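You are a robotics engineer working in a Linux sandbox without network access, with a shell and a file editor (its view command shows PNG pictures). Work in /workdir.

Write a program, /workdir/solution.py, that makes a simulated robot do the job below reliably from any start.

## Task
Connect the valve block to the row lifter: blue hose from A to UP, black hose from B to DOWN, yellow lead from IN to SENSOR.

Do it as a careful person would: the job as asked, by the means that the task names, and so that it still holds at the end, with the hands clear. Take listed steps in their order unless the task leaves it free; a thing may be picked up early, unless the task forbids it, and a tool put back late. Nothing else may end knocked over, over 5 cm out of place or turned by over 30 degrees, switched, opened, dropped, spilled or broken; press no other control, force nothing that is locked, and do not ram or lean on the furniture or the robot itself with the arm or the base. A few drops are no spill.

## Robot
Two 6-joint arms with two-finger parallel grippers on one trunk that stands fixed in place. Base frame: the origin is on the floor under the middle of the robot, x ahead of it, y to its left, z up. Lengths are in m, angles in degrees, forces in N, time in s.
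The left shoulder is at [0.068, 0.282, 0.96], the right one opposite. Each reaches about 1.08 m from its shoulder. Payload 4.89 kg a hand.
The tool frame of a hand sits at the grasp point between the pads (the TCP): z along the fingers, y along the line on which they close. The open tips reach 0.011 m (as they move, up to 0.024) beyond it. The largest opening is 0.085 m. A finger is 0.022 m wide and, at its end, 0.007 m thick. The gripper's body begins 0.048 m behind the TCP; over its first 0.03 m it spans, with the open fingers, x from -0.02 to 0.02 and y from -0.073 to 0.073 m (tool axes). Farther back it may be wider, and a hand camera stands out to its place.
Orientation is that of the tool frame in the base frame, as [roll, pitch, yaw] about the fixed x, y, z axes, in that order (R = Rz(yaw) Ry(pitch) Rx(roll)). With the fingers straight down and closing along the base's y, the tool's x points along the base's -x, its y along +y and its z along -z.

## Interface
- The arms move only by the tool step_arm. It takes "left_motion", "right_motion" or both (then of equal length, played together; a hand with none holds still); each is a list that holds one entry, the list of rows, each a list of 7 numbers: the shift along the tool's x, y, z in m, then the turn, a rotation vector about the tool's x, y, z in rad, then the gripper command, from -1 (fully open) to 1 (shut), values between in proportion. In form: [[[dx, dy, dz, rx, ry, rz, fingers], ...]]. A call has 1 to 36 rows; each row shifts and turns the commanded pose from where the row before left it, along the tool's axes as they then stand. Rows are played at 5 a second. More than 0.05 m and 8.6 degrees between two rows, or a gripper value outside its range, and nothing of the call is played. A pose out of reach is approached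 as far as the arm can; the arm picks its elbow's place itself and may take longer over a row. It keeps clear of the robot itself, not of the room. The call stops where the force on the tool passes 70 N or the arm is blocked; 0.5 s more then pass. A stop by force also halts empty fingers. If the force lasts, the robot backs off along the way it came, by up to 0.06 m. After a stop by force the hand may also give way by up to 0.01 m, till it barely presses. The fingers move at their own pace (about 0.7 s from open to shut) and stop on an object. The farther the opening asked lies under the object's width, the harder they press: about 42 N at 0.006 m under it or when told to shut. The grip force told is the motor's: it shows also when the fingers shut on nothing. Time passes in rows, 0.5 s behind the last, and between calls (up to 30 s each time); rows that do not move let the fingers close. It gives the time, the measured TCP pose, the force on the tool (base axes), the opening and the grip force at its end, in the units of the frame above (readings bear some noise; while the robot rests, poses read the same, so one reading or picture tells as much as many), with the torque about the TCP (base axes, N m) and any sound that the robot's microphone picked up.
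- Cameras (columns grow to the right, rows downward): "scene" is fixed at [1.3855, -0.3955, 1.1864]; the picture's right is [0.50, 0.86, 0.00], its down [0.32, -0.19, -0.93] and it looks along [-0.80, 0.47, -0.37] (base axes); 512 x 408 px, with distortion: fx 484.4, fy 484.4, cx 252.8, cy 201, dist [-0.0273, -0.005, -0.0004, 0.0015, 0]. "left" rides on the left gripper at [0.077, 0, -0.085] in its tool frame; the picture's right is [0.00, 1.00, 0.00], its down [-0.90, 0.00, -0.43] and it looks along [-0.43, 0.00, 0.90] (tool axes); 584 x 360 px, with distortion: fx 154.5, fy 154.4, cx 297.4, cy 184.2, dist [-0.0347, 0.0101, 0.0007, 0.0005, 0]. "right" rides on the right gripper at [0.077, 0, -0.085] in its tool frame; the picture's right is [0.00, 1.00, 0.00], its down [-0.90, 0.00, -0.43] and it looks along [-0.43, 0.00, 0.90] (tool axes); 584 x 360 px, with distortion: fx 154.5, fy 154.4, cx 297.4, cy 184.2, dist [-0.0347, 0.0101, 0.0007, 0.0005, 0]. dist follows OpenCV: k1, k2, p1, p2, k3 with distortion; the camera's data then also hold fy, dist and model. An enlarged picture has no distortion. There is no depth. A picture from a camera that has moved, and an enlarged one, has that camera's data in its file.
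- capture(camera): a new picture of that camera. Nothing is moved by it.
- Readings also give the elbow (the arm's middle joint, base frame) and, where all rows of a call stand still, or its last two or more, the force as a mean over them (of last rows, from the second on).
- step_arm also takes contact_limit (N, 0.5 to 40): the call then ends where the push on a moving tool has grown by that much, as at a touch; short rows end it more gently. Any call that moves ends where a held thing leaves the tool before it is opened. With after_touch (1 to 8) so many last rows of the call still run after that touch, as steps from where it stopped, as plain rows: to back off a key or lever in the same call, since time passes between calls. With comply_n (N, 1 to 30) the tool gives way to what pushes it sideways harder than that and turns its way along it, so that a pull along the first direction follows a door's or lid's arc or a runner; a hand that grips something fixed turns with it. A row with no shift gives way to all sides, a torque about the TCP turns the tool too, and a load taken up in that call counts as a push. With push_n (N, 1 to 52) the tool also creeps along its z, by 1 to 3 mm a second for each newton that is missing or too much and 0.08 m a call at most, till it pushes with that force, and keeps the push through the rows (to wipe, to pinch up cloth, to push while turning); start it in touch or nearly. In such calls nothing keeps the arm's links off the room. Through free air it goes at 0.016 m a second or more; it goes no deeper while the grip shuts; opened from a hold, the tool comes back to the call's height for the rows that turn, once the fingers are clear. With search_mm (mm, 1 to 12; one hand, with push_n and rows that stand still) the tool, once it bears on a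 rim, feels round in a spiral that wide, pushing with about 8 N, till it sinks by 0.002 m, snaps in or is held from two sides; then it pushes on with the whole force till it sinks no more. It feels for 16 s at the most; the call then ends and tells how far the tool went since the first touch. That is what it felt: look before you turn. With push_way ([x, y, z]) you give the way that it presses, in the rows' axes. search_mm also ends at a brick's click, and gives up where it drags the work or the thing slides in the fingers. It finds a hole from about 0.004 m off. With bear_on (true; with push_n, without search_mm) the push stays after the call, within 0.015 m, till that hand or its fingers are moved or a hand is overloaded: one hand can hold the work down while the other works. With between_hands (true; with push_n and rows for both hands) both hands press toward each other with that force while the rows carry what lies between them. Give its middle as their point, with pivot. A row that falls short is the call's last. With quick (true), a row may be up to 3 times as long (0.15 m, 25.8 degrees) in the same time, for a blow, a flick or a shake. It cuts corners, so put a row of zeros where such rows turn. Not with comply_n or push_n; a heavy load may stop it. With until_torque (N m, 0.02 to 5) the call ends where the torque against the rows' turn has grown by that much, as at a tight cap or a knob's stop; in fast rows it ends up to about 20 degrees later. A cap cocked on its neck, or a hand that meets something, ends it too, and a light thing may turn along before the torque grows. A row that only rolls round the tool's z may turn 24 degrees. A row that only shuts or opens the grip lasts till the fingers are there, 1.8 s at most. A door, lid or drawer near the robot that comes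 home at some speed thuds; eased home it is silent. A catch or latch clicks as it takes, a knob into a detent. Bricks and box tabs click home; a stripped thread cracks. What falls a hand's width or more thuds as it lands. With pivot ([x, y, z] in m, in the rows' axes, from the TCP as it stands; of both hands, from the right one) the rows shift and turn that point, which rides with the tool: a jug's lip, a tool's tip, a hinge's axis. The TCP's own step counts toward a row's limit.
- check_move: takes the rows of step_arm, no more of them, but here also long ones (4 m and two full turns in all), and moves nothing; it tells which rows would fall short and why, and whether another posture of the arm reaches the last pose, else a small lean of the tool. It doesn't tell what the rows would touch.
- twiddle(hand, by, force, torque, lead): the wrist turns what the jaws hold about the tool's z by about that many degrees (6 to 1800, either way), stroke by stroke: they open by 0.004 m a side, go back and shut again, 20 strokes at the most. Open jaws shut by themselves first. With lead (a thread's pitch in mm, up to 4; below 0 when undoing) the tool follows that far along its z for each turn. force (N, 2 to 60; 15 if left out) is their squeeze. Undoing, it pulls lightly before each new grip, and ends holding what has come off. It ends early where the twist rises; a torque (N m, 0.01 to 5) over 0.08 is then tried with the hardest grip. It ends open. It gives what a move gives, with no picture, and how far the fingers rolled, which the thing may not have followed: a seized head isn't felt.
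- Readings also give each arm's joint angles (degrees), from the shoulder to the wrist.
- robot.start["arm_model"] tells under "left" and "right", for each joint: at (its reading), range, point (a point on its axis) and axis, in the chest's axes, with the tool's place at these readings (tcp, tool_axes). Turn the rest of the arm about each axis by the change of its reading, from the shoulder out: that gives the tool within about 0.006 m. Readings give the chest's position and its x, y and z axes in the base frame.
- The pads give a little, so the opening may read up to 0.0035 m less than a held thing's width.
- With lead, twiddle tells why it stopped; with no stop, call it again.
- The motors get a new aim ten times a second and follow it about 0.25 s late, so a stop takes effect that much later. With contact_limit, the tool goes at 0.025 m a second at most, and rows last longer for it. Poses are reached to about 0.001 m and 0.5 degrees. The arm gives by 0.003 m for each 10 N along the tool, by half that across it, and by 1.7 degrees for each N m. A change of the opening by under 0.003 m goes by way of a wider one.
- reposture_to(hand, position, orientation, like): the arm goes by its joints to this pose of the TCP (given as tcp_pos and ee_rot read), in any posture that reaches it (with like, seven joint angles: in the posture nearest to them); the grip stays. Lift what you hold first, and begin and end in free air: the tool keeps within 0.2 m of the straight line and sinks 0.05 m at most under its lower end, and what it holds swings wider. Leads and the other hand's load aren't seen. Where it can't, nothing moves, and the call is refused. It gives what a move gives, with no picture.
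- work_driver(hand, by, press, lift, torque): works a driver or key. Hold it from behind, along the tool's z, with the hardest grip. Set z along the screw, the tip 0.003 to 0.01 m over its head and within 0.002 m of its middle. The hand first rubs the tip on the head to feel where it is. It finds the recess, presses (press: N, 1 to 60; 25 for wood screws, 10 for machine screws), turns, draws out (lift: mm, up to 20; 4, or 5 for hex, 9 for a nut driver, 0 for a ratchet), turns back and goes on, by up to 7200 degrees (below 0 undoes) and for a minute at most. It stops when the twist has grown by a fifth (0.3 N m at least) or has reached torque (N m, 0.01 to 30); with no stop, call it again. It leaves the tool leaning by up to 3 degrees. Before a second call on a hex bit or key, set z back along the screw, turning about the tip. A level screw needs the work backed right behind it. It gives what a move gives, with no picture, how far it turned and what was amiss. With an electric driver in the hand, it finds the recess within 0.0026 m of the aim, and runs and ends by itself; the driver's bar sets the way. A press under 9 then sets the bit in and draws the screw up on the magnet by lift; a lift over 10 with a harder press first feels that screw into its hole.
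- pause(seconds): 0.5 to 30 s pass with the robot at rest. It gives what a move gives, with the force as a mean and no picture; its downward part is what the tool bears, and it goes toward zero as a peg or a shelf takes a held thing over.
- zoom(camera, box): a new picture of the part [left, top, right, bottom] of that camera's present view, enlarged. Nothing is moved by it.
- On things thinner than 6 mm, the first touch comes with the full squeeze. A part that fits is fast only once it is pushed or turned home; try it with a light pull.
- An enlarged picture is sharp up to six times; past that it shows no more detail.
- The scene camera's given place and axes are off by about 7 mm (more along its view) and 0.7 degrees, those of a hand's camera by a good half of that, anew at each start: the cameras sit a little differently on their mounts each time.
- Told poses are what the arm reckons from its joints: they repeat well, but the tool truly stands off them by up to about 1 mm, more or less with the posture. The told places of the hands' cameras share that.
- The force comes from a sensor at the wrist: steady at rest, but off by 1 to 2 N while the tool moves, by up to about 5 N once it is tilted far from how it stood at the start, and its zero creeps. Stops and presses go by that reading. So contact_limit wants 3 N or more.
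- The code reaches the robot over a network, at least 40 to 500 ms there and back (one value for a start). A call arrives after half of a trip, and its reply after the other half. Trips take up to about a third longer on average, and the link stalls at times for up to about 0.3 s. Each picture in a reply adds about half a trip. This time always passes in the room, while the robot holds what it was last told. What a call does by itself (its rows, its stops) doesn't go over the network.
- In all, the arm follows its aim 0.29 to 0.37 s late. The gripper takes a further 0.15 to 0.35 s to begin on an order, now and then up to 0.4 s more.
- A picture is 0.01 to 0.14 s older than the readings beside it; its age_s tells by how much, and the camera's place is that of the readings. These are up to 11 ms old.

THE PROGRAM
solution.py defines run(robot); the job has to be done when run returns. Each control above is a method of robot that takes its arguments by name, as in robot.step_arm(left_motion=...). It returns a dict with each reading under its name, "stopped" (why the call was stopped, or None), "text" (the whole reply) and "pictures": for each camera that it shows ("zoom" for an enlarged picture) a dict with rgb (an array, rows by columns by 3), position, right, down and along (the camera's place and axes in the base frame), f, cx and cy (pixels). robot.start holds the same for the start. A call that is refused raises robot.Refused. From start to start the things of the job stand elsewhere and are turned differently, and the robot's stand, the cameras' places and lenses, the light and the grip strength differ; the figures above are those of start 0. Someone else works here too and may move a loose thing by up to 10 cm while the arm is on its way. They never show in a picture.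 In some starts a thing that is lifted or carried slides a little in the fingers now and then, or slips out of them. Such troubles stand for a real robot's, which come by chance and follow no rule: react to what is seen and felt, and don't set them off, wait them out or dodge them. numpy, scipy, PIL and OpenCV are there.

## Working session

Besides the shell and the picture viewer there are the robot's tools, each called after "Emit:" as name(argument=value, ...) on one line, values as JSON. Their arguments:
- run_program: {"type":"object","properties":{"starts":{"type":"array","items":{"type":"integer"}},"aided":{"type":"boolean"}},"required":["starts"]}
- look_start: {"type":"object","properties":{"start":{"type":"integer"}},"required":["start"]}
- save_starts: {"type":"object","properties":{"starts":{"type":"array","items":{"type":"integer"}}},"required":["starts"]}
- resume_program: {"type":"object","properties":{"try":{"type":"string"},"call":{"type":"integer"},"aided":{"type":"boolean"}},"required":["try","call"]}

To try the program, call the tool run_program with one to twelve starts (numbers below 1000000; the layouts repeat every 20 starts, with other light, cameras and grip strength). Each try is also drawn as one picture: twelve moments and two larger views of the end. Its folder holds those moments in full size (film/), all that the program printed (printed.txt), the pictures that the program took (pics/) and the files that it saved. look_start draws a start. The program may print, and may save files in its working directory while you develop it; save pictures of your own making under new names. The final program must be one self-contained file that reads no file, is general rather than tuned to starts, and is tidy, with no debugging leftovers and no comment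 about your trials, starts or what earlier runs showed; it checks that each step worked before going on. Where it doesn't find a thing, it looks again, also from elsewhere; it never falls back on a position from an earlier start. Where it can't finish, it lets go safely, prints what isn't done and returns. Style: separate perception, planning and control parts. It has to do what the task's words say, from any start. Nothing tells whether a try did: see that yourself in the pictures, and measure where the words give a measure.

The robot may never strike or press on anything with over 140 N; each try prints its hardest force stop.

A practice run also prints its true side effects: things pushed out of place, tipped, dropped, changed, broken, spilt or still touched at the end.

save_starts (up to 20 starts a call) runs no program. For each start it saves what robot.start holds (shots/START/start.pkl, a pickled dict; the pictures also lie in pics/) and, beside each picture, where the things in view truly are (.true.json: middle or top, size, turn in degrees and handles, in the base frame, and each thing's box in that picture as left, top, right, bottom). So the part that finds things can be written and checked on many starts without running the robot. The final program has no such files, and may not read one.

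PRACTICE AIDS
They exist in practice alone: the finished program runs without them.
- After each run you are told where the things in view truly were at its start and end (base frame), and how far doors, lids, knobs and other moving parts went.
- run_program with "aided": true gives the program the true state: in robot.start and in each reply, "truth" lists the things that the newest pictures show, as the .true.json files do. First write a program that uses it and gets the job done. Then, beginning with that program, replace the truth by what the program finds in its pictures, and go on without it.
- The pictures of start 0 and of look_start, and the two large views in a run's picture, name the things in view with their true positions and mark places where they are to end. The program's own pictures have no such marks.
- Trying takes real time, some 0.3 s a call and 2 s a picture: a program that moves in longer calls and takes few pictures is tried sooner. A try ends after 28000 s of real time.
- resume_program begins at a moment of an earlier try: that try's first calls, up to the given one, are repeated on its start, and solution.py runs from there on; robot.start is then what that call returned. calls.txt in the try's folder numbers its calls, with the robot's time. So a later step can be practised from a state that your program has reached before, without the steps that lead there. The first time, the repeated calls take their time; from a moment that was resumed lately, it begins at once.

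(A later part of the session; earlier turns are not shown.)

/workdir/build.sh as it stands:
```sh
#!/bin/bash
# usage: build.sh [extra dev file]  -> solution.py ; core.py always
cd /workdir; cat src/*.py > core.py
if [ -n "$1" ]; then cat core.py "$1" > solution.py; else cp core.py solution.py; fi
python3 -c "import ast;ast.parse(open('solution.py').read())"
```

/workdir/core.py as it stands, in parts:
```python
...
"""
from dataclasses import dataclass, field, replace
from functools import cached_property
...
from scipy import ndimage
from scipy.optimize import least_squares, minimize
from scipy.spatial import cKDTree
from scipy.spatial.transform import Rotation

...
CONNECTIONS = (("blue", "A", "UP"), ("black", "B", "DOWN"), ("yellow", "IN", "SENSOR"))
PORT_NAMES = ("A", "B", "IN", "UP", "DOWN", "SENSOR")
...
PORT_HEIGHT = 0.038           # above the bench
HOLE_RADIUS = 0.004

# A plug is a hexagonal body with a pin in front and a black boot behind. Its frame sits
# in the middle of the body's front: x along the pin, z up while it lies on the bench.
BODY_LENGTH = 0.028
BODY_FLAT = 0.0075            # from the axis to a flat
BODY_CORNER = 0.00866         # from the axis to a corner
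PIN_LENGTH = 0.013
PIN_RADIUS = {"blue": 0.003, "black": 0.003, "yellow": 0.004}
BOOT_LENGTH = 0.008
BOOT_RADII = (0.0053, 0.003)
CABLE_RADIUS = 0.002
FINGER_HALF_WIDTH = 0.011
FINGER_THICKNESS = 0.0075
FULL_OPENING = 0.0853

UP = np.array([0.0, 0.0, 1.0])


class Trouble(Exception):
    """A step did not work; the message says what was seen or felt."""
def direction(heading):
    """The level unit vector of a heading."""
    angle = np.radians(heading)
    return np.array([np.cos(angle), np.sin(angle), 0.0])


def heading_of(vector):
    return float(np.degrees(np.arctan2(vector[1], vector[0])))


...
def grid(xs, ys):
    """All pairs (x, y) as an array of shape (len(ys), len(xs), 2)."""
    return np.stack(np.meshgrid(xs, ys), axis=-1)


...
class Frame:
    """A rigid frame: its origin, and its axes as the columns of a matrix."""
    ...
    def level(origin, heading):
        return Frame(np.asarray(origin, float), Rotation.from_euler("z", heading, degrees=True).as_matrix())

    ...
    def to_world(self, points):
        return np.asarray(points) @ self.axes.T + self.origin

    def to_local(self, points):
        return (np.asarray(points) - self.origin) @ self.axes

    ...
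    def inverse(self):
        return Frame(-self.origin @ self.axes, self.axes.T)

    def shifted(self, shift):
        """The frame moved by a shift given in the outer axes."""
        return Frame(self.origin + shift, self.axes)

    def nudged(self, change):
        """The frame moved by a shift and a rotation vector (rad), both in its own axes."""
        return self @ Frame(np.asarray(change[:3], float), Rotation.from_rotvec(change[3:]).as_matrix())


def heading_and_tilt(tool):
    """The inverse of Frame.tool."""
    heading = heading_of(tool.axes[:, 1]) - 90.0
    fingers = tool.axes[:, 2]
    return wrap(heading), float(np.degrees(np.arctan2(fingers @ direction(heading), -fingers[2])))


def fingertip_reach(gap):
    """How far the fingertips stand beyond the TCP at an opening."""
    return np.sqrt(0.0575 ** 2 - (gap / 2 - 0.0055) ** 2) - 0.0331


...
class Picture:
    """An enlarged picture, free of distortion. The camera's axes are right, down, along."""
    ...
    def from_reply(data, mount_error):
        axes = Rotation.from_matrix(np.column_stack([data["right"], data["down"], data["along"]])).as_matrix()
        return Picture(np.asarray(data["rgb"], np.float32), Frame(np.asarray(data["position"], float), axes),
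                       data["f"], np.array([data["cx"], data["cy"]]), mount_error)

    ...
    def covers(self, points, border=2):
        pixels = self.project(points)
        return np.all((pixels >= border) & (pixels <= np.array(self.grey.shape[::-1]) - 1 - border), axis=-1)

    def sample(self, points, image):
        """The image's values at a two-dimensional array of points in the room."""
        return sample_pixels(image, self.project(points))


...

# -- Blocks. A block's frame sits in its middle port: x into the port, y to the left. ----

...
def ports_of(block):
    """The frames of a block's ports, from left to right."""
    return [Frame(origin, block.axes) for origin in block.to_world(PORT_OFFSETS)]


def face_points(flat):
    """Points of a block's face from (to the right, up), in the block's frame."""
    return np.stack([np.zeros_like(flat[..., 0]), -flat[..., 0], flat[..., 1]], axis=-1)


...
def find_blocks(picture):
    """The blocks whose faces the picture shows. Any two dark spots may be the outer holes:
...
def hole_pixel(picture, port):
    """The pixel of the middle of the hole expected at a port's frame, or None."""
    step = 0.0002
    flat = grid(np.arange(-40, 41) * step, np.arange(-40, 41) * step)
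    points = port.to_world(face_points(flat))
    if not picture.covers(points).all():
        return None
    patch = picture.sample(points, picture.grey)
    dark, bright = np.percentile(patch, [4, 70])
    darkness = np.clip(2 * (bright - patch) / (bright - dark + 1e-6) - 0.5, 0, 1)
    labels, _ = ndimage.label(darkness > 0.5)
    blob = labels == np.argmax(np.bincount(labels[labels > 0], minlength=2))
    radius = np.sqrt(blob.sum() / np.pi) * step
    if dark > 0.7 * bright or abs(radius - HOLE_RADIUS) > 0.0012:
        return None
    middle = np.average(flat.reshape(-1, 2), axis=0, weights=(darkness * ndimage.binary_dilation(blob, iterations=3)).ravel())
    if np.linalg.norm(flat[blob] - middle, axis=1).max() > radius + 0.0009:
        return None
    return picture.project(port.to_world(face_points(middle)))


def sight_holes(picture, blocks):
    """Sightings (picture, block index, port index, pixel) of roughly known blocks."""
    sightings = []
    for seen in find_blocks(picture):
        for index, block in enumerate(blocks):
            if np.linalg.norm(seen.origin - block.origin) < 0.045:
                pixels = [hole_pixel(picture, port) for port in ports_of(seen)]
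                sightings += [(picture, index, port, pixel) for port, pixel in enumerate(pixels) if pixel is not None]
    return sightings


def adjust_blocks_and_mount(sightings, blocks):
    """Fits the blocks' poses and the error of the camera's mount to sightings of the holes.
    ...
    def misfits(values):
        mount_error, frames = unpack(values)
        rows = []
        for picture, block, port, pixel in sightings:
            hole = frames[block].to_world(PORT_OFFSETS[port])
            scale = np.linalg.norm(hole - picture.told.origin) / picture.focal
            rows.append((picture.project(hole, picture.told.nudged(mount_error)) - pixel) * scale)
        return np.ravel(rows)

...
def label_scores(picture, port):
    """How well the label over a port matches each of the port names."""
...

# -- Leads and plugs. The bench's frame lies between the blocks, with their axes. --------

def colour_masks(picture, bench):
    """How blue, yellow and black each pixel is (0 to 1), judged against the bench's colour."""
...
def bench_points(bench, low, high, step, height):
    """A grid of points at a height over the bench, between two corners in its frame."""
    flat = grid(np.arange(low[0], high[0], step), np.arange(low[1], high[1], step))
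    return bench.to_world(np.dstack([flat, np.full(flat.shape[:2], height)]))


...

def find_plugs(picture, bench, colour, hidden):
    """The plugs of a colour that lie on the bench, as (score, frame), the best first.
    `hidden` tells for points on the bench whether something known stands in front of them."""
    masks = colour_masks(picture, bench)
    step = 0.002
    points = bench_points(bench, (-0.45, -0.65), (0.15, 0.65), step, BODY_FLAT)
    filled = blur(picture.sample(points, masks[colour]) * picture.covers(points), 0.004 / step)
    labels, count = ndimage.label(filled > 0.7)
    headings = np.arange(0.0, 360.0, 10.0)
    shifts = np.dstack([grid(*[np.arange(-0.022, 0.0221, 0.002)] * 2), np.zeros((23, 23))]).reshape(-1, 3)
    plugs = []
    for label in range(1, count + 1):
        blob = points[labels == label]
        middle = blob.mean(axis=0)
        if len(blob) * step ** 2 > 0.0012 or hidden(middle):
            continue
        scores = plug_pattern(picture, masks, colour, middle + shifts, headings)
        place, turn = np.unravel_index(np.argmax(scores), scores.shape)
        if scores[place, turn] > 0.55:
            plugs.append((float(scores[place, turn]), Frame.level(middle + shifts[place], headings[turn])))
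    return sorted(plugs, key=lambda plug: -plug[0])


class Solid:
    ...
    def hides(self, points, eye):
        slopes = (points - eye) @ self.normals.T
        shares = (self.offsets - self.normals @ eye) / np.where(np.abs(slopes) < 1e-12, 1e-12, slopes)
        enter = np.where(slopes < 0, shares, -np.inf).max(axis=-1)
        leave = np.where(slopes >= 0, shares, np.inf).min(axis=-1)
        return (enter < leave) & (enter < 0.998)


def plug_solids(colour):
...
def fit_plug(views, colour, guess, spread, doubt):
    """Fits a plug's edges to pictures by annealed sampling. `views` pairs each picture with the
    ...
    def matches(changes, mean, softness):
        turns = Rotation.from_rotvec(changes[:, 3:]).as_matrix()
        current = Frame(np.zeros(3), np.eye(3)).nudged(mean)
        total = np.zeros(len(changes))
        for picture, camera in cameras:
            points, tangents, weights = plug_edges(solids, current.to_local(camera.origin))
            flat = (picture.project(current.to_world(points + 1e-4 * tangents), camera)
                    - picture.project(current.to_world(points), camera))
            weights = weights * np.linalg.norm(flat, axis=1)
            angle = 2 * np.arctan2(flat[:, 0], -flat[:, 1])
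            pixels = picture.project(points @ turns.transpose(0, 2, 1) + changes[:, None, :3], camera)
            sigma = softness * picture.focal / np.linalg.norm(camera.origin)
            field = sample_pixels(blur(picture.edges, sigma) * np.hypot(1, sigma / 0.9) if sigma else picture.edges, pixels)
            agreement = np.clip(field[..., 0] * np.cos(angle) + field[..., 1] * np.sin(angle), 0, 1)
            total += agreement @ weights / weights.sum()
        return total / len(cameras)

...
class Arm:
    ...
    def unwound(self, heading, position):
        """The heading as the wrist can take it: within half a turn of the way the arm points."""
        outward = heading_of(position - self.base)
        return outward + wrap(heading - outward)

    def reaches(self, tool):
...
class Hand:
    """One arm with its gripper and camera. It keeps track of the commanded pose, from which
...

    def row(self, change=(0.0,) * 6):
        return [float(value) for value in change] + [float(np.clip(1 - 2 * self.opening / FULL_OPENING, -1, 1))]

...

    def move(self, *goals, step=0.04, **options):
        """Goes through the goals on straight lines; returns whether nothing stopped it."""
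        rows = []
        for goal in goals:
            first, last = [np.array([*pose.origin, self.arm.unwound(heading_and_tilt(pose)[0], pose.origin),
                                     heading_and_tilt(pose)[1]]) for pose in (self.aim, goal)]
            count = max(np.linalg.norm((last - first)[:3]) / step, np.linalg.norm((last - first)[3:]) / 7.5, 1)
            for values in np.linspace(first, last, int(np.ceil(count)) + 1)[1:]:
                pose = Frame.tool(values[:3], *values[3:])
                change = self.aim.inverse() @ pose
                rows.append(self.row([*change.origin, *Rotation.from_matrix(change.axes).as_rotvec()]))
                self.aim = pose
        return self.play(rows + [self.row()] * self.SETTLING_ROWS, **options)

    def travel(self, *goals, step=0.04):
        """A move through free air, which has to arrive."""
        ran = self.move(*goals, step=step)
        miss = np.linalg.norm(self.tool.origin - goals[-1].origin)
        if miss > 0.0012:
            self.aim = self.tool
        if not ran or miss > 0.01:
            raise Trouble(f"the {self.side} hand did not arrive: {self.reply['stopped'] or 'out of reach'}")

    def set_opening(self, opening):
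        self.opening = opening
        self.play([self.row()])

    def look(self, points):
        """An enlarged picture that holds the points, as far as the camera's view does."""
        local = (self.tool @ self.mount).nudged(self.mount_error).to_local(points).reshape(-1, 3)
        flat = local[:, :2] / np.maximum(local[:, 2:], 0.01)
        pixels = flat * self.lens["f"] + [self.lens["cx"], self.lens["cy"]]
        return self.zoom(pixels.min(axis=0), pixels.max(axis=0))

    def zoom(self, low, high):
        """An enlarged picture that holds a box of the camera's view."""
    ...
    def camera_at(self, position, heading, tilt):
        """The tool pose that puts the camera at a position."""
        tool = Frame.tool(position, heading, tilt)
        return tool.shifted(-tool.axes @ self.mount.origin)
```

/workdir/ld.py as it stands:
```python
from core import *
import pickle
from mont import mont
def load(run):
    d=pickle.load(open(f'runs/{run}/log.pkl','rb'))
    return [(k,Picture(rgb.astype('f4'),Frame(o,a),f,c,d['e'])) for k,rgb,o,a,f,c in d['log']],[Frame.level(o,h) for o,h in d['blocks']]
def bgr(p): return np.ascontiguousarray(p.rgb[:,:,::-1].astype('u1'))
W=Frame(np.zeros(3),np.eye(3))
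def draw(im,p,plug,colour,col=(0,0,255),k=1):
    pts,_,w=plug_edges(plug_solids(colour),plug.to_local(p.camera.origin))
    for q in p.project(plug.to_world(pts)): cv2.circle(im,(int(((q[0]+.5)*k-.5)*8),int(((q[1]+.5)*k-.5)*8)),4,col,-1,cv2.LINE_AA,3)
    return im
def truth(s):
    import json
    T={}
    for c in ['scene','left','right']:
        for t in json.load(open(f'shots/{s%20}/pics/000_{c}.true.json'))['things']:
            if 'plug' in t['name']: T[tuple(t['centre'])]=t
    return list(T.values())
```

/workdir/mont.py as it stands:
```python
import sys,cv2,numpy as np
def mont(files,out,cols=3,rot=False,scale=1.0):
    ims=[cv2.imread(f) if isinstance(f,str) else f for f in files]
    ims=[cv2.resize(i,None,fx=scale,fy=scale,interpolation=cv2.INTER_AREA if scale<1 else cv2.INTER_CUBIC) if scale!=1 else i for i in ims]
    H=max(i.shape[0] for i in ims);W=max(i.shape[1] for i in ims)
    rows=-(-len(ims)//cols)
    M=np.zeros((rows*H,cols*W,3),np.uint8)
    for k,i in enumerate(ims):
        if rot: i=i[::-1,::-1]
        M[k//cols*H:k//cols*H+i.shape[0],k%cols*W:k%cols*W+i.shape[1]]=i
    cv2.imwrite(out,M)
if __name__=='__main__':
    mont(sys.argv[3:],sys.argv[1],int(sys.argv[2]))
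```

```bash
cd /workdir && cat > t4.py <<'EOF'
from ld import *
import time
e=np.r_[np.array([-0.5,-6.18,-2.19])/1000,np.radians([-0.45,-0.16,-0.02])]
L=pickle.load(open('runs/004_start0/log.pkl','rb'))
L=[l for l in L if l[2]['rgb'].shape[1]>520]
s=pickle.load(open('shots/0/start.pkl','rb'))
class Rb: start=s
H=Hand(Rb,'right')
P=[Picture.from_reply(l[2],e) for l in L]
g=Frame.level(np.array([0.476,0.017,0.7275])+direction(147)*0.0117,147)
ims=[]
for i in range(3):
    m,f=fit_plug([(P[i],W)],'black',g,[.003,.003,.002,.05,.05,.05],[.01,.01,.01,.2,.2,.2]); print(i,round(m,2),f.origin.round(4),Rotation.from_matrix(f.axes).as_euler('xyz',degrees=True).round(1))
m,f=fit_plug([(P[0],W),(P[2],W)],'black',g,[.003,.003,.002,.05,.05,.05],[.01,.01,.01,.2,.2,.2]); print(round(m,2),f.origin.round(4),Rotation.from_matrix(f.axes).as_euler('xyz',degrees=True).round(1))
ims.append(draw(cv2.resize(bgr(P[2]),None,fx=2,fy=2),P[2],f,'black',k=2)[100:500,400:780])
tool=lambda p:p.told@H.mount.inverse()
h0=tool(P[3]).inverse()@f; print(h0.origin)
rng=np.random.default_rng(1)
for i in (3,4,5,6):
  for k in range(4):
    d=np.zeros(6) if k==0 else rng.normal(size=6)*[.003,0,.002,0,.1,0]
    t0=time.time()
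    m,h=fit_plug([(P[i],tool(P[i]))],'black',h0.nudged(d),[.004,.0007,.003,.04,.12,.01],[.008,.002,.008,.3,.25,.02]); x=h0.inverse()@h
    print(i,round(m,2),(x.origin*1000).round(1),Rotation.from_matrix(x.axes).as_euler('xyz',degrees=True).round(1),'tip',(x.to_world([.013,0,0])*1000).round(1),round(time.time()-t0,2))
    if k==0 and i>3: ims.append(draw(cv2.resize(bgr(P[i]),None,fx=2,fy=2),P[i],tool(P[i])@h,'black',k=2)[250:650,400:780])
mont(ims,'v/a.png',4,rot=True)
EOF
python3 t4.py
```

```text
0 0.65 [0.4655 0.022  0.727 ] [  0.    0.5 147.1]
1 0.59 [0.465  0.0224 0.7268] [ 1.000e-01 -1.000e-01  1.471e+02]
2 0.53 [0.4648 0.0227 0.7264] [1.000e-01 4.000e-01 1.471e+02]
0.56 [0.4653 0.0223 0.7268] [1.000e-01 3.000e-01 1.471e+02]
[-0.02084521  0.00030303  0.02700213]
3 0.41 [-0.8 -0.2  0.4] [0.3 0.5 0. ] tip [12.2 -0.2  0.3] 0.49
3 0.41 [-0.8 -0.2  0.4] [0.3 0.5 0. ] tip [12.2 -0.2  0.3] 0.44
3 0.41 [-0.8 -0.2  0.4] [0.3 0.5 0. ] tip [12.2 -0.2  0.3] 0.42
3 0.41 [-0.8 -0.2  0.4] [0.3 0.5 0. ] tip [12.2 -0.2  0.3] 0.31
4 0.44 [ 0.3 -0.2 -0.1] [-0.1  0.   0.1] tip [13.3 -0.2 -0.1] 0.33
4 0.44 [ 0.3 -0.2 -0.1] [-0.1  0.1  0.1] tip [13.3 -0.2 -0.1] 0.29
4 0.44 [ 0.2 -0.2 -0. ] [-0.1  0.1  0.2] tip [13.2 -0.2 -0.1] 0.28
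4 0.44 [ 0.3 -0.2 -0.1] [-0.1  0.   0.1] tip [13.3 -0.2 -0.1] 0.29
5 0.39 [ 0.4 -0.1 -0.3] [0.1 0.3 0.5] tip [13.4  0.  -0.3] 0.34
5 0.39 [ 0.4 -0.1 -0.2] [0.1 0.3 0.5] tip [13.4  0.  -0.3] 0.43
5 0.39 [ 0.4 -0.1 -0.2] [0.1 0.3 0.5] tip [13.4  0.  -0.3] 0.41
5 0.39 [ 0.4 -0.1 -0.2] [0.1 0.3 0.5] tip [13.4  0.  -0.3] 0.28
6 0.38 [ 0.5 -0.2 -0.3] [-0.2  0.2  0.4] tip [13.5 -0.1 -0.3] 0.31
6 0.38 [ 0.6 -0.2 -0.3] [-0.3  0.   0.4] tip [13.6 -0.1 -0.3] 0.29
6 0.38 [ 0.6 -0.2 -0.3] [-0.3  0.   0.4] tip [13.6 -0.1 -0.3] 0.3
6 0.38 [ 0.6 -0.2 -0.3] [-0.3  0.1  0.4] tip [13.6 -0.1 -0.3] 0.29
```

View /workdir/v/a.png

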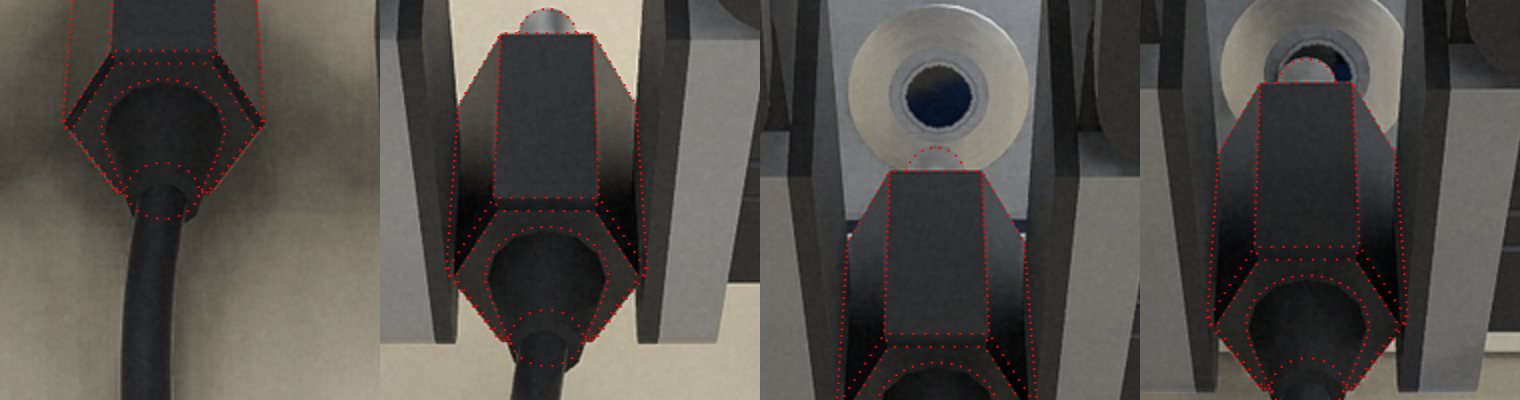

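```bash
cd /workdir && cat > t5.py <<'EOF'
from ld import *
ims=[]
for s in (0,4,11):
    st=pickle.load(open(f'shots/{s}/start.pkl','rb')); acc=[]
    a,b=np.meshgrid(np.arange(-1,2,0.006),np.arange(1.8,-1.2,-0.006)); X=np.dstack([a,b,0*a])
    d=st['pictures']['left']; q=(X-d['position'])@np.stack([d['right'],d['down'],d['along']],1)
    x=q[...,:2]/np.maximum(q[...,2:],1e-3); r2=np.minimum((x**2).sum(-1,keepdims=True),6); x=x*(1+d['dist'][0]*r2+d['dist'][1]*r2**2)*d['f']+[d['cx'],d['cy']]
    im=cv2.remap(d['rgb'][:,:,::-1],x.astype('f4'),None,cv2.INTER_LINEAR).copy()
    for p in [(0.06,0.42),(0.06,-0.42),(0.36,0.4)]: cv2.circle(im,(int((p[0]+1)/.006),int((1.8-p[1])/.006)),5,(0,0,255),-1)
    ims.append(im)
mont(ims,'v/a.png',3)
EOF
python3 t5.py
```

```text
(no output)
```

View /workdir/v/a.png

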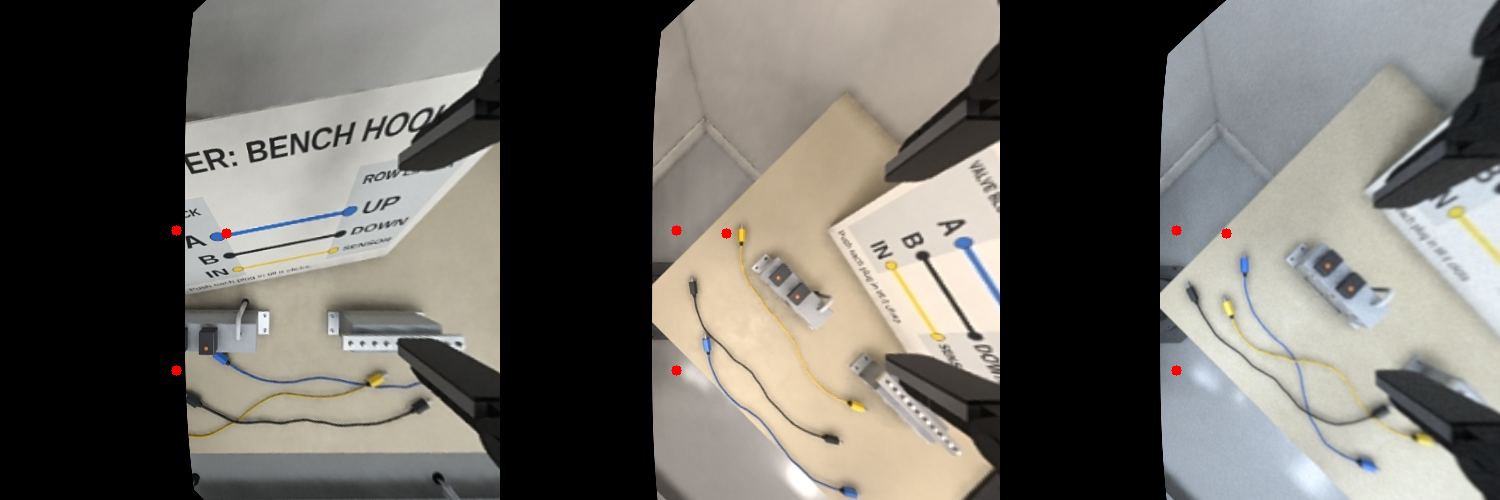

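```bash
cd /workdir/src && python3 - <<'EOF'
s=open('00_head.py').read()
s=s.replace("BOOT_RADII = (0.0053, 0.003)","BOOT_RADII = (0.0055, 0.0034)")
s=s.replace('''UP = np.array([0.0, 0.0, 1.0])
''','''UP = np.array([0.0, 0.0, 1.0])
''')
s=s.replace('''def heading_and_tilt(tool):''','''ROOM = Frame(np.zeros(3), np.eye(3))


def heading_and_tilt(tool):''')
s=s.replace("from scipy.optimize import least_squares, minimize\nfrom scipy.spatial import cKDTree\n","from scipy.optimize import least_squares, linear_sum_assignment\n")
s=s.replace("from dataclasses import dataclass, field, replace","from dataclasses import dataclass")
open('00_head.py','w').write(s)
s=open('11_blocks.py').read()
s+='''def read_port_names(sightings):
    """The index (three to a block) of the port that bears each name, read from the labels."""
    scores = [[] for _ in PORT_NAMES]
    for picture, block, port, frame, _ in sightings:
        scores[3 * block + port].append(label_scores(picture, frame))
    if not all(scores):
        raise Trouble("a port was not seen")
    table = np.array([np.max(rows, axis=0) for rows in scores])
    ports, names = linear_sum_assignment(-table)
    if table[ports, names].min() < 0.4:
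        raise Trouble("a port's label could not be read")
    return {PORT_NAMES[name]: port for port, name in zip(ports, names)}


class Site:
    """The blocks, their ports by name and the bench, as one hand's camera measures them.
    The bench's frame lies on the bench between the blocks and has their axes."""

    def __init__(self, blocks, port_indices):
        self.blocks, self.port_indices = blocks, port_indices
        ports = [port for block in blocks for port in ports_of(block)]
        self.ports = {name: ports[index] for name, index in port_indices.items()}
        self.bench = Frame.level(np.mean([block.origin for block in blocks], axis=0) - PORT_HEIGHT * UP,
                                 heading_of(sum(block.axes[:, 0] for block in blocks)))

    def height(self, points):
        return np.asarray(points)[..., 2] - self.bench.origin[2]

    def at_height(self, point, height):
        return np.array([point[0], point[1], self.bench.origin[2] + height])


'''
s=s.replace('''"""Sightings (picture, block index, port index, pixel) of roughly known blocks."""''','''"""Sightings (picture, block index, port index, port's frame, pixel) of roughly known blocks."""''')
s=s.replace('''                pixels = [hole_pixel(picture, port) for port in ports_of(seen)]
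                sightings += [(picture, index, port, pixel) for port, pixel in enumerate(pixels) if pixel is not None]
    return sightings''','''                sightings += [(picture, index, port, frame, hole_pixel(picture, frame))
                              for port, frame in enumerate(ports_of(seen))]
    return [sighting for sighting in sightings if sighting[-1] is not None]''')
s=s.replace("for picture, block, port, pixel in sightings:\n            hole","for picture, block, port, _, pixel in sightings:\n            hole")
open('11_blocks.py','w').write(s)
s=open('12_plugs.py').read()
s=s.replace("# -- Leads and plugs. The bench's frame lies between the blocks, with their axes. --------","# -- Leads and plugs -------------------------------------------------------------------")
s=s.replace('''def find_plugs(picture, bench, colour, hidden):
    """The plugs of a colour that lie on the bench, as (score, frame), the best first.
    `hidden` tells for points on the bench whether something known stands in front of them."""''','''def find_plugs(picture, site, colour, filled_ports):
    """The rough frames of the plugs of a colour that lie loose on the bench, the best first."""
    bench = site.bench
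    known = [port.to_world([-BODY_LENGTH / 2, 0, 0]) for port in filled_ports]''')
s=s.replace('''        if len(blob) * step ** 2 > 0.0012 or hidden(middle):
            continue''','''        sight = (middle - picture.camera.origin) / np.linalg.norm(middle - picture.camera.origin)
        if (len(blob) * step ** 2 > 0.0012
                or any(np.linalg.norm(np.cross(point - middle, sight)) < 0.012 for point in known)
                or block_distance(site, middle - sight * np.linspace(0, 0.15, 30)[:, None]).min() < 0):
            continue''')
s=s.replace("if scores[place, turn] > 0.55:","if scores[place, turn] > 0.6:")
s=s.replace("    return sorted(plugs, key=lambda plug: -plug[0])","    return [plug for _, plug in sorted(plugs, key=lambda plug: -plug[0])]")
s=s.replace("current = Frame(np.zeros(3), np.eye(3)).nudged(mean)","current = ROOM.nudged(mean)")
s+='''def find_clutter(picture, site, plug, colour):
    """Points near a plug where other leads, or other dark things, lie on the bench."""
    anything = np.max(list(colour_masks(picture, site.bench).values()), axis=0)
    points = bench_points(Frame.level(site.at_height(plug.origin, 0), plug.heading),
                          (-0.2, -0.15), (0.08, 0.15), 0.001, 2 * CABLE_RADIUS)
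    eye = plug.to_local(picture.camera.origin)
    near = np.linalg.norm(plug.to_local(points), axis=-1) < 0.06
    own = np.zeros(near.shape, bool)
    own[near] = np.any([solid.hides(plug.to_local(points[near]), eye) for solid in plug_solids(colour)], axis=0)
    taken = (picture.sample(points, anything) > 0.6) & picture.covers(points) & ~ndimage.binary_dilation(own, iterations=2)
    return points[ndimage.binary_opening(taken, np.ones((2, 2)))]


def trace_cable(picture, site, plug, colour, step=0.005):
    """Level frames along the cable behind a plug, a step apart, each pointing toward the plug."""
    mask = colour_masks(picture, site.bench)[colour]
    point = site.at_height(plug.to_world([-BODY_LENGTH - BOOT_LENGTH, 0, 0]), 2 * CABLE_RADIUS)
    heading, path = plug.heading, []
    turns = np.arange(-24.0, 25.0, 3.0)
    while len(path) * step < 0.25:
        probes = np.array([point - np.outer(np.arange(0.003, 0.0151, 0.001), direction(heading + turn)) for turn in turns])
        scores = (picture.sample(probes, mask) * picture.covers(probes)).mean(axis=1) - np.abs(turns) / 300
        if scores.max() < 0.25:
            break
        heading += turns[np.argmax(scores)]
        point = point - step * direction(heading)
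        path.append(Frame.level(point, heading))
    return path


'''
open('12_plugs.py','w').write(s)
s=open('11_blocks.py').read()
s+='''def box_distance(points, low, high):
    """The distance of points from a box; below zero inside it."""
    outside = np.maximum(np.subtract(low, points), np.subtract(points, high))
    return np.linalg.norm(np.maximum(outside, 0), axis=-1) + np.minimum(outside.max(axis=-1), 0)


def block_distance(site, points):
    """The distance of points from the blocks and from the space behind them, where the chart stands."""
    return np.min([box_distance(block.to_local(points), *box) for block in site.blocks for box in BLOCK_BOXES], axis=0)


'''
open('11_blocks.py','w').write(s)
s=open('00_head.py').read()
s=s.replace('''HOLE_RADIUS = 0.004
''','''HOLE_RADIUS = 0.004

# A block's frame sits in its middle port: x into the port, y to the left. The boxes hold
# its body, its foot, the parts on its top, and the chart behind it.
BLOCK_BOXES = (((0.0, -0.088, -0.04), (0.06, 0.088, 0.037)),
               ((-0.007, -0.103, -0.04), (0.07, 0.103, -0.027)),
               ((0.0, -0.112, 0.037), (0.06, 0.112, 0.072)),
               ((0.065, -0.18, -0.04), (0.4, 0.18, 0.12)),
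               ((0.11, -0.18, 0.12), (0.4, 0.18, 0.24)))
''')
open('00_head.py','w').write(s)
s=open('11_blocks.py').read()
s=s.replace("# -- Blocks. A block's frame sits in its middle port: x into the port, y to the left. ----","# -- Blocks ----------------------------------------------------------------------------")
open('11_blocks.py','w').write(s)
EOF
cat > 21_plan.py <<'EOF'
TILTS = (15.0, 22.0, 8.0, 30.0, 38.0)
STAND_OFF = PIN_LENGTH + 0.012       # from the face to the body's front, before a push
RELEASE_OPENING = 0.03


def gripper_points(gap):
    """Points on the outside of the gripper and its camera, in the tool's frame."""
    tip, pad = fingertip_reach(gap), gap / 2
    finger = [(FINGER_HALF_WIDTH, pad, tip), (FINGER_HALF_WIDTH, pad + FINGER_THICKNESS, tip),
              (0.008, pad + 0.015, tip - 0.008), (FINGER_HALF_WIDTH, pad + FINGER_THICKNESS, tip - 0.02),
              (0.008, pad + 0.017, tip - 0.028), (0.0195, pad + 0.017, tip - 0.04), (0.0195, pad, tip - 0.04),
              (0.0135, pad + 0.034, tip - 0.047), (0.0135, pad / 2 + 0.052, -0.044), (0.0135, 0.07, -0.06),
              (0.0135, 0.068, -0.078), (0.02, 0.03, -0.048), (0.02, 0.0, -0.048)]
    body = [(x, y, z) for x, y in ((0.04, 0.0), (0.03, 0.03), (0.0, 0.045)) for z in (-0.078, -0.11, -0.15)]
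    body += [(0.075, 0.02, -0.078), (0.075, 0.02, -0.12)]
    mirrored = [(side * x, other * y, z) for x, y, z in finger + body for side in (1, -1) for other in (1, -1)]
    return np.array(mirrored + [(0.102, y, z) for y in (-0.016, 0.016) for z in (-0.08, -0.11)])


def clearance(site, filled_ports, tool, gap):
    """How far the gripper keeps from the blocks, the chart and the plugs that sit in ports."""
    points = tool.to_world(gripper_points(gap))
    seated = [box_distance(port.to_local(points), (-0.045, -0.009, -0.009), (0.0, 0.009, 0.009)) for port in filled_ports]
    return float(np.min([block_distance(site, points), *seated]))


def tool_for_corner(corner, heading, tilt, gap):
    """The tool pose that has the rear edge of its fingertips, the lowest one, at a point."""
    tool = Frame.tool(corner, heading, tilt)
    return tool.shifted(-tool.axes @ [FINGER_HALF_WIDTH, 0.0, fingertip_reach(gap)])


def tool_on_plug(site, plug, tilt, twist=0.0, set_back=0.0):
    """The tool pose that holds a plug's body with the fingers clear of its front and of the
    bench. With a twist the plug turns into line as they close."""
    length = 2 * FINGER_HALF_WIDTH * np.cos(np.radians(tilt))
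    middle = plug.to_world([-0.004 - set_back - length / 2, 0.0, 0.0])
    sink = min(0.006 + 0.006 * np.sin(np.radians(tilt)), site.height(middle) - 0.0015)
    heading = plug.heading + twist
    return tool_for_corner(middle - length / 2 * direction(heading) - sink * UP, heading, tilt, 2 * BODY_CORNER)


def tool_at_port(port, held, depth):
    """The tool pose that holds a plug (given in the tool's frame) in line with a port, with
    the front of its body at a depth behind the face."""
    lean = np.degrees(np.arctan2(held.axes[2, 0], -held.axes[0, 0]))
    skew = np.degrees(np.arcsin(held.axes[1, 0]))
    tool = Frame.tool(port.to_world([depth, 0.0, 0.0]), port.heading - skew, lean)
    return tool.shifted(-tool.axes @ held.origin)


def can_insert(arm, site, filled_ports, port, held):
    seated, before = tool_at_port(port, held, 0.0), tool_at_port(port, held, -STAND_OFF)
    return (clearance(site, filled_ports, seated, RELEASE_OPENING) > -0.001
            and all(arm.reaches(tool) for tool in (tool_at_port(port, held, 0.006), before.shifted(0.09 * UP))))


def can_serve(arm, site, port):
    """Whether an arm can push a plug into a port at all."""
    return any(can_insert(arm, site, [], port, tool_on_plug(site, port, tilt).inverse() @ port) for tilt in TILTS)


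def clutter_under(clutter, tool, opening, margin):
    """How many points of the clutter lie under or between the fingertips."""
    heading, _ = heading_and_tilt(tool)
    local = Frame.level(tool.to_world([0.0, 0.0, fingertip_reach(opening)]), heading).to_local(clutter)
    return int(np.count_nonzero((np.abs(local[:, 0]) < FINGER_HALF_WIDTH + 0.001 + margin)
                                & (np.abs(local[:, 1]) < opening / 2 + FINGER_THICKNESS + margin)))


@dataclass(frozen=True)
class Grasp:
    tilt: float
    twist: float
    set_back: float
    opening: float

    def tool(self, site, plug):
        return tool_on_plug(site, plug, self.tilt, self.twist, self.set_back)


def plan_grasp(arm, site, filled_ports, plug, clutter, port):
    """The best grasp of a lying plug with which the arm can also push it into the port, or None."""
    options = []
    for tilt, twist, set_back, play in product(TILTS, (0.0, 12.0, -12.0, 24.0, -24.0), (0.0, 0.005), (0.008, 0.004)):
        width = 2 * BODY_CORNER + 2 * FINGER_HALF_WIDTH * abs(np.sin(np.radians(twist)))
        grasp = Grasp(tilt, twist, set_back, width + 2 * play)
        tool = grasp.tool(site, plug)
        room = min(clearance(site, filled_ports, tool.shifted(rise * UP), grasp.opening) for rise in (0, 0.015, 0.03, 0.05))
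        if room > 0.002 and clutter_under(clutter, tool, grasp.opening, 0.001) < 4:
            cost = (abs(tilt - TILTS[0]) / 10 + abs(twist) / 10 + set_back / 0.004 + (0.008 - play) / 0.006
                    + max(0.008 - room, 0) / 0.002 + clutter_under(clutter, tool, grasp.opening, 0.007) / 60)
            options.append((cost, grasp, tool))
    for _, grasp, tool in sorted(options, key=lambda option: option[0]):
        held = tool_on_plug(site, plug, grasp.tilt, 0.0, grasp.set_back).inverse() @ plug
        if (arm.reaches(tool) and arm.reaches(tool.shifted(0.13 * UP))
                and can_insert(arm, site, filled_ports, port, held)):
            return grasp
    return None


CABLE_OPENING = 0.018


def plan_pull(arm, site, filled_ports, plug, path, clutter, port):
    """How to draw a plug that can't be grasped to a better place by its cable: the tool poses
    from the grip to the end of the pull, or None. The plug trails along the cable's path."""
    if not path:
        return None
    line = np.array([frame.origin for frame in path])
    spread = np.linalg.norm(clutter[:, None, :2] - line[None, :, :2], axis=-1).min(axis=1, initial=1.0)
    foreign = clutter[spread > 0.005]
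    ahead = [Frame.level(path[-1].to_world([-0.005 * count, 0, 0]), path[-1].heading) for count in range(1, 40)]
    track = path + ahead

    def trailing(steps):
        boot = track[steps - 1]
        return Frame.level(site.at_height(boot.to_world([BODY_LENGTH + BOOT_LENGTH, 0, 0]), BODY_FLAT), boot.heading)

    lengths = [steps for steps in (10, 14, 18, 24, 30) if plan_grasp(arm, site, filled_ports, trailing(steps), foreign, port)]
    steps = (lengths or [14])[0] + 2
    for index, tilt, twist in product(range(2, len(path)), (5.0, 18.0, 30.0), (0.0, 20.0, -20.0)):
        tools = [tool_for_corner(site.at_height(frame.to_world([-FINGER_HALF_WIDTH, 0, 0]), 0.0), frame.heading + twist,
                                 tilt, 2 * CABLE_RADIUS) for frame in track[index:index + steps + 1:2]]
        pull = [tools[0]] + [tool.shifted(0.012 * UP) for tool in tools]
        if (clutter_under(foreign, pull[0], CABLE_OPENING, 0.002) < 4
                and all(clearance(site, filled_ports, tool, CABLE_OPENING) > 0.003 for tool in pull)
                and all(arm.reaches(tool) for tool in (pull[0], pull[0].shifted(0.13 * UP), pull[-1]))):
            return pull
    return None


def plan_view(hand, site, target, heading, height):
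    """A tool pose from which the camera looks down on a point, as steeply as the arm's reach allows."""
    outward = heading_of(target - hand.arm.base)
    for back, tilt, facing in product((0.0, 0.05, 0.1, 0.15, 0.22), (0.0, 15.0, 30.0), (heading, outward)):
        tool = hand.camera_at(site.at_height(target - back * direction(outward), height), facing, tilt)
        sight = (tool @ hand.mount).to_local(target)
        if (-0.65 < sight[1] / sight[2] < 0.0 and clearance(site, [], tool, FULL_OPENING) > 0.012
                and hand.arm.reaches(tool)):
            return tool
    return None


def calibration_views(hand, block):
    """Tool poses that see a block's holes from well-spread sides."""
    for side, rise, distance, tilt in ((0, 38, 0.24, 36), (35, 42, 0.22, 22), (-35, 42, 0.22, 22), (0, 55, 0.21, 0)):
        for more in (0.0, 0.04, 0.08):
            away = -direction(block.heading + side) * np.cos(np.radians(rise)) + UP * np.sin(np.radians(rise))
            tool = hand.camera_at(block.origin + (distance + more) * away, block.heading + side, tilt)
            if hand.arm.reaches(tool):
                yield tool
                break


EOF
cat > 31_job.py <<'EOF'
class Job:
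    """The steps of the job. Each raises Trouble where its check fails."""
    ATTEMPTS = 8
    SAFE_HEIGHT = 0.135           # of the TCP over the bench: the fingers pass over the blocks
    CARRY_HEIGHT = 0.075          # of a carried plug: the fingers pass over the seated ones
    SEARCH_HEIGHT = 1.08          # of the TCP over the floor, while the bench is unknown
    LYING_MATCH, HELD_MATCH = 0.25, 0.22

    def __init__(self, robot):
        self.hands = (Hand(robot, "right"), Hand(robot, "left"))
        self.hand = self.hands[0]
        self.sites = {}           # by the side of the hand that measured them
        self.filled = set()       # names of the ports that hold their plug

    @property
    def site(self):
        return self.sites[self.hand.side]

    @property
    def filled_ports(self):
        return [self.site.ports[name] for name in self.filled]

    # -- Getting about -----------------------------------------------------------------

    def rise(self):
        """Lifts the hand straight up until it may pass over the blocks."""
        lack = self.SAFE_HEIGHT - self.site.height(self.hand.aim.origin) if self.hand.side in self.sites else 0.0
        if lack > 0.002:
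            self.hand.travel(self.hand.aim.shifted(lack * UP), step=0.025)

    def go_to(self, tool):
        """Brings the empty hand to a pose by way of the safe height."""
        self.rise()
        lack = max(self.SAFE_HEIGHT - self.site.height(tool.origin), 0.0)
        self.hand.travel(*([tool.shifted(lack * UP)] if lack > 0.002 else []), tool)

    @staticmethod
    def park(hand):
        """Takes a hand up and back, out of the other's way."""
        inward = -np.sign(hand.arm.base[1])
        above = Frame.tool(hand.arm.base + [0.42, inward * 0.2, 0.2], 0.0, 0.0)
        hand.travel(Frame.tool(hand.arm.base + [0.34, inward * 0.14, 0.46], 0.0, 0.0)) if hand.aim.origin[2] > 0.99 \
            else hand.travel(above, Frame.tool(hand.arm.base + [0.34, inward * 0.14, 0.46], 0.0, 0.0))

    def change_hands(self):
        site = self.site
        entry = site.bench.to_world([-0.2, 0.0, 0.33])
        self.rise()
        self.hand.travel(Frame.tool(entry, heading_of(entry - self.hand.arm.base), 0.0))
        self.park(self.hand)
        self.hand = self.hands[self.hand is self.hands[0]]
        self.hand.travel(Frame.tool(entry, heading_of(entry - self.hand.arm.base), 0.0))
        if self.hand.side not in self.sites:
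            self.measure_site(site.blocks, site.port_indices)

    # -- The blocks --------------------------------------------------------------------

    def survey(self):
        self.park(self.hands[1])
        self.measure_site(self.search_blocks())

    def search_blocks(self):
        """Looks round until both blocks are found."""
        blocks = []

        def viewpoints():
            for x, y, heading in ((0.5, -0.1, 45), (0.62, -0.12, 90), (0.45, -0.05, 0), (0.45, 0.05, -45), (0.45, -0.3, 20)):
                yield Frame.tool([x, y, self.SEARCH_HEIGHT], heading, 10.0)
                for sideways in (-0.16, 0.16) if blocks else ():
                    place = blocks[0].to_world([-0.2, sideways, 0.0])
                    yield Frame.tool([place[0], place[1], self.SEARCH_HEIGHT], blocks[0].heading, 15.0)

        size = np.array(self.hand.lens["rgb"].shape[1::-1])
        for tool in filter(self.hand.arm.reaches, viewpoints()):
            self.hand.travel(tool)
            for left in (0.25, 0.04, 0.46):
                for block in find_blocks(self.hand.zoom(size * [left, 0.17], size * [left + 0.5, 0.67])):
                    if all(np.linalg.norm(block.origin - other.origin) > 0.1 for other in blocks):
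                        blocks.append(block)
                if len(blocks) == 2:
                    return blocks
        raise Trouble("the two blocks were not found")

    def measure_site(self, blocks, port_indices=None):
        """Measures the ports from close by, and with them how the camera sits on the hand."""
        outline = face_points(grid([-0.095, 0.095], [-0.045, 0.05]))
        sightings = []
        for round_number in range(3):
            for block in blocks:
                for tool in calibration_views(self.hand, block.shifted(0.015 * round_number * UP)):
                    self.hand.travel(tool)
                    sightings += sight_holes(self.hand.look(block.to_world(outline)), blocks)
            counts = [sum(sighting[1] == index for sighting in sightings) for index in range(len(blocks))]
            if min(counts) >= 5 and sum(counts) >= 14:
                mount_error, measured, misfit = adjust_blocks_and_mount(sightings, blocks)
                port_indices = port_indices or read_port_names(sightings)
                if misfit < 0.0006 and port_indices:
                    self.hand.mount_error = mount_error
                    self.sites[self.hand.side] = Site(measured, port_indices)
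                    return
        raise Trouble("the ports could not be measured and their labels read")

    # -- Finding a plug ----------------------------------------------------------------

    def look_down(self, target, heading, height, reach):
        """A picture of the bench within a reach (along and across the heading) of a point, or None."""
        tool = plan_view(self.hand, self.site, target, heading, height)
        if tool is None:
            return None
        self.go_to(tool)
        if self.hand.opening < FULL_OPENING:
            self.hand.set_opening(FULL_OPENING)
        corners = [(along * reach[0], across * reach[1], 0.0) for along in (-1, 1) for across in (-1, 1)]
        return self.hand.look(Frame.level(self.site.at_height(target, 0.0), heading_and_tilt(tool)[0]).to_world(corners))

    def inspect(self, colour, rough):
        """Looks at a plug from close above. Returns the picture and the plug's frame, or None."""
        middle = rough.to_world([-BODY_LENGTH / 2, 0.0, 0.0])
        picture = self.look_down(middle, self.site.bench.heading, 0.225, (0.055, 0.08))
        for guess in find_plugs(picture, self.site, colour, self.filled_ports) if picture else ():
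            match, plug = fit_plug([(picture, ROOM)], colour, guess, [0.002, 0.002, 0.002, 0.12, 0.06, 0.08],
                                   [0.005, 0.005, 0.002, 0.2, 0.1, 0.2])
            if match > self.LYING_MATCH:
                return picture, plug
        return None

    def locate(self, colour, port):
        """Finds the loose plug of a colour that lies nearest to a port."""
        bench = self.site.bench
        near = np.sign(bench.to_local(port.origin)[1])
        far_plugs = []
        for depth, along in ((-0.15, 0.22 * near), (-0.12, 0.4 * near), (-0.15, 0.0), (-0.06, 0.15 * near),
                             (-0.15, -0.25 * near), (-0.28, 0.2 * near)):
            picture = self.look_down(bench.to_world([depth, along, 0.0]), bench.heading, 0.33, (0.16, 0.24))
            for rough in find_plugs(picture, self.site, colour, self.filled_ports) if picture else ():
                if bench.to_local(rough.origin)[1] * near < -0.04:
                    far_plugs.append(rough)
                elif found := self.inspect(colour, rough):
                    return found
        for rough in far_plugs:
            if found := self.inspect(colour, rough):
                return found
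        raise Trouble(f"no loose {colour} plug was found")

    # -- Picking up --------------------------------------------------------------------

    @staticmethod
    def around(plug, margin=0.006):
        """The corners of a box round a plug."""
        size = BODY_CORNER + margin
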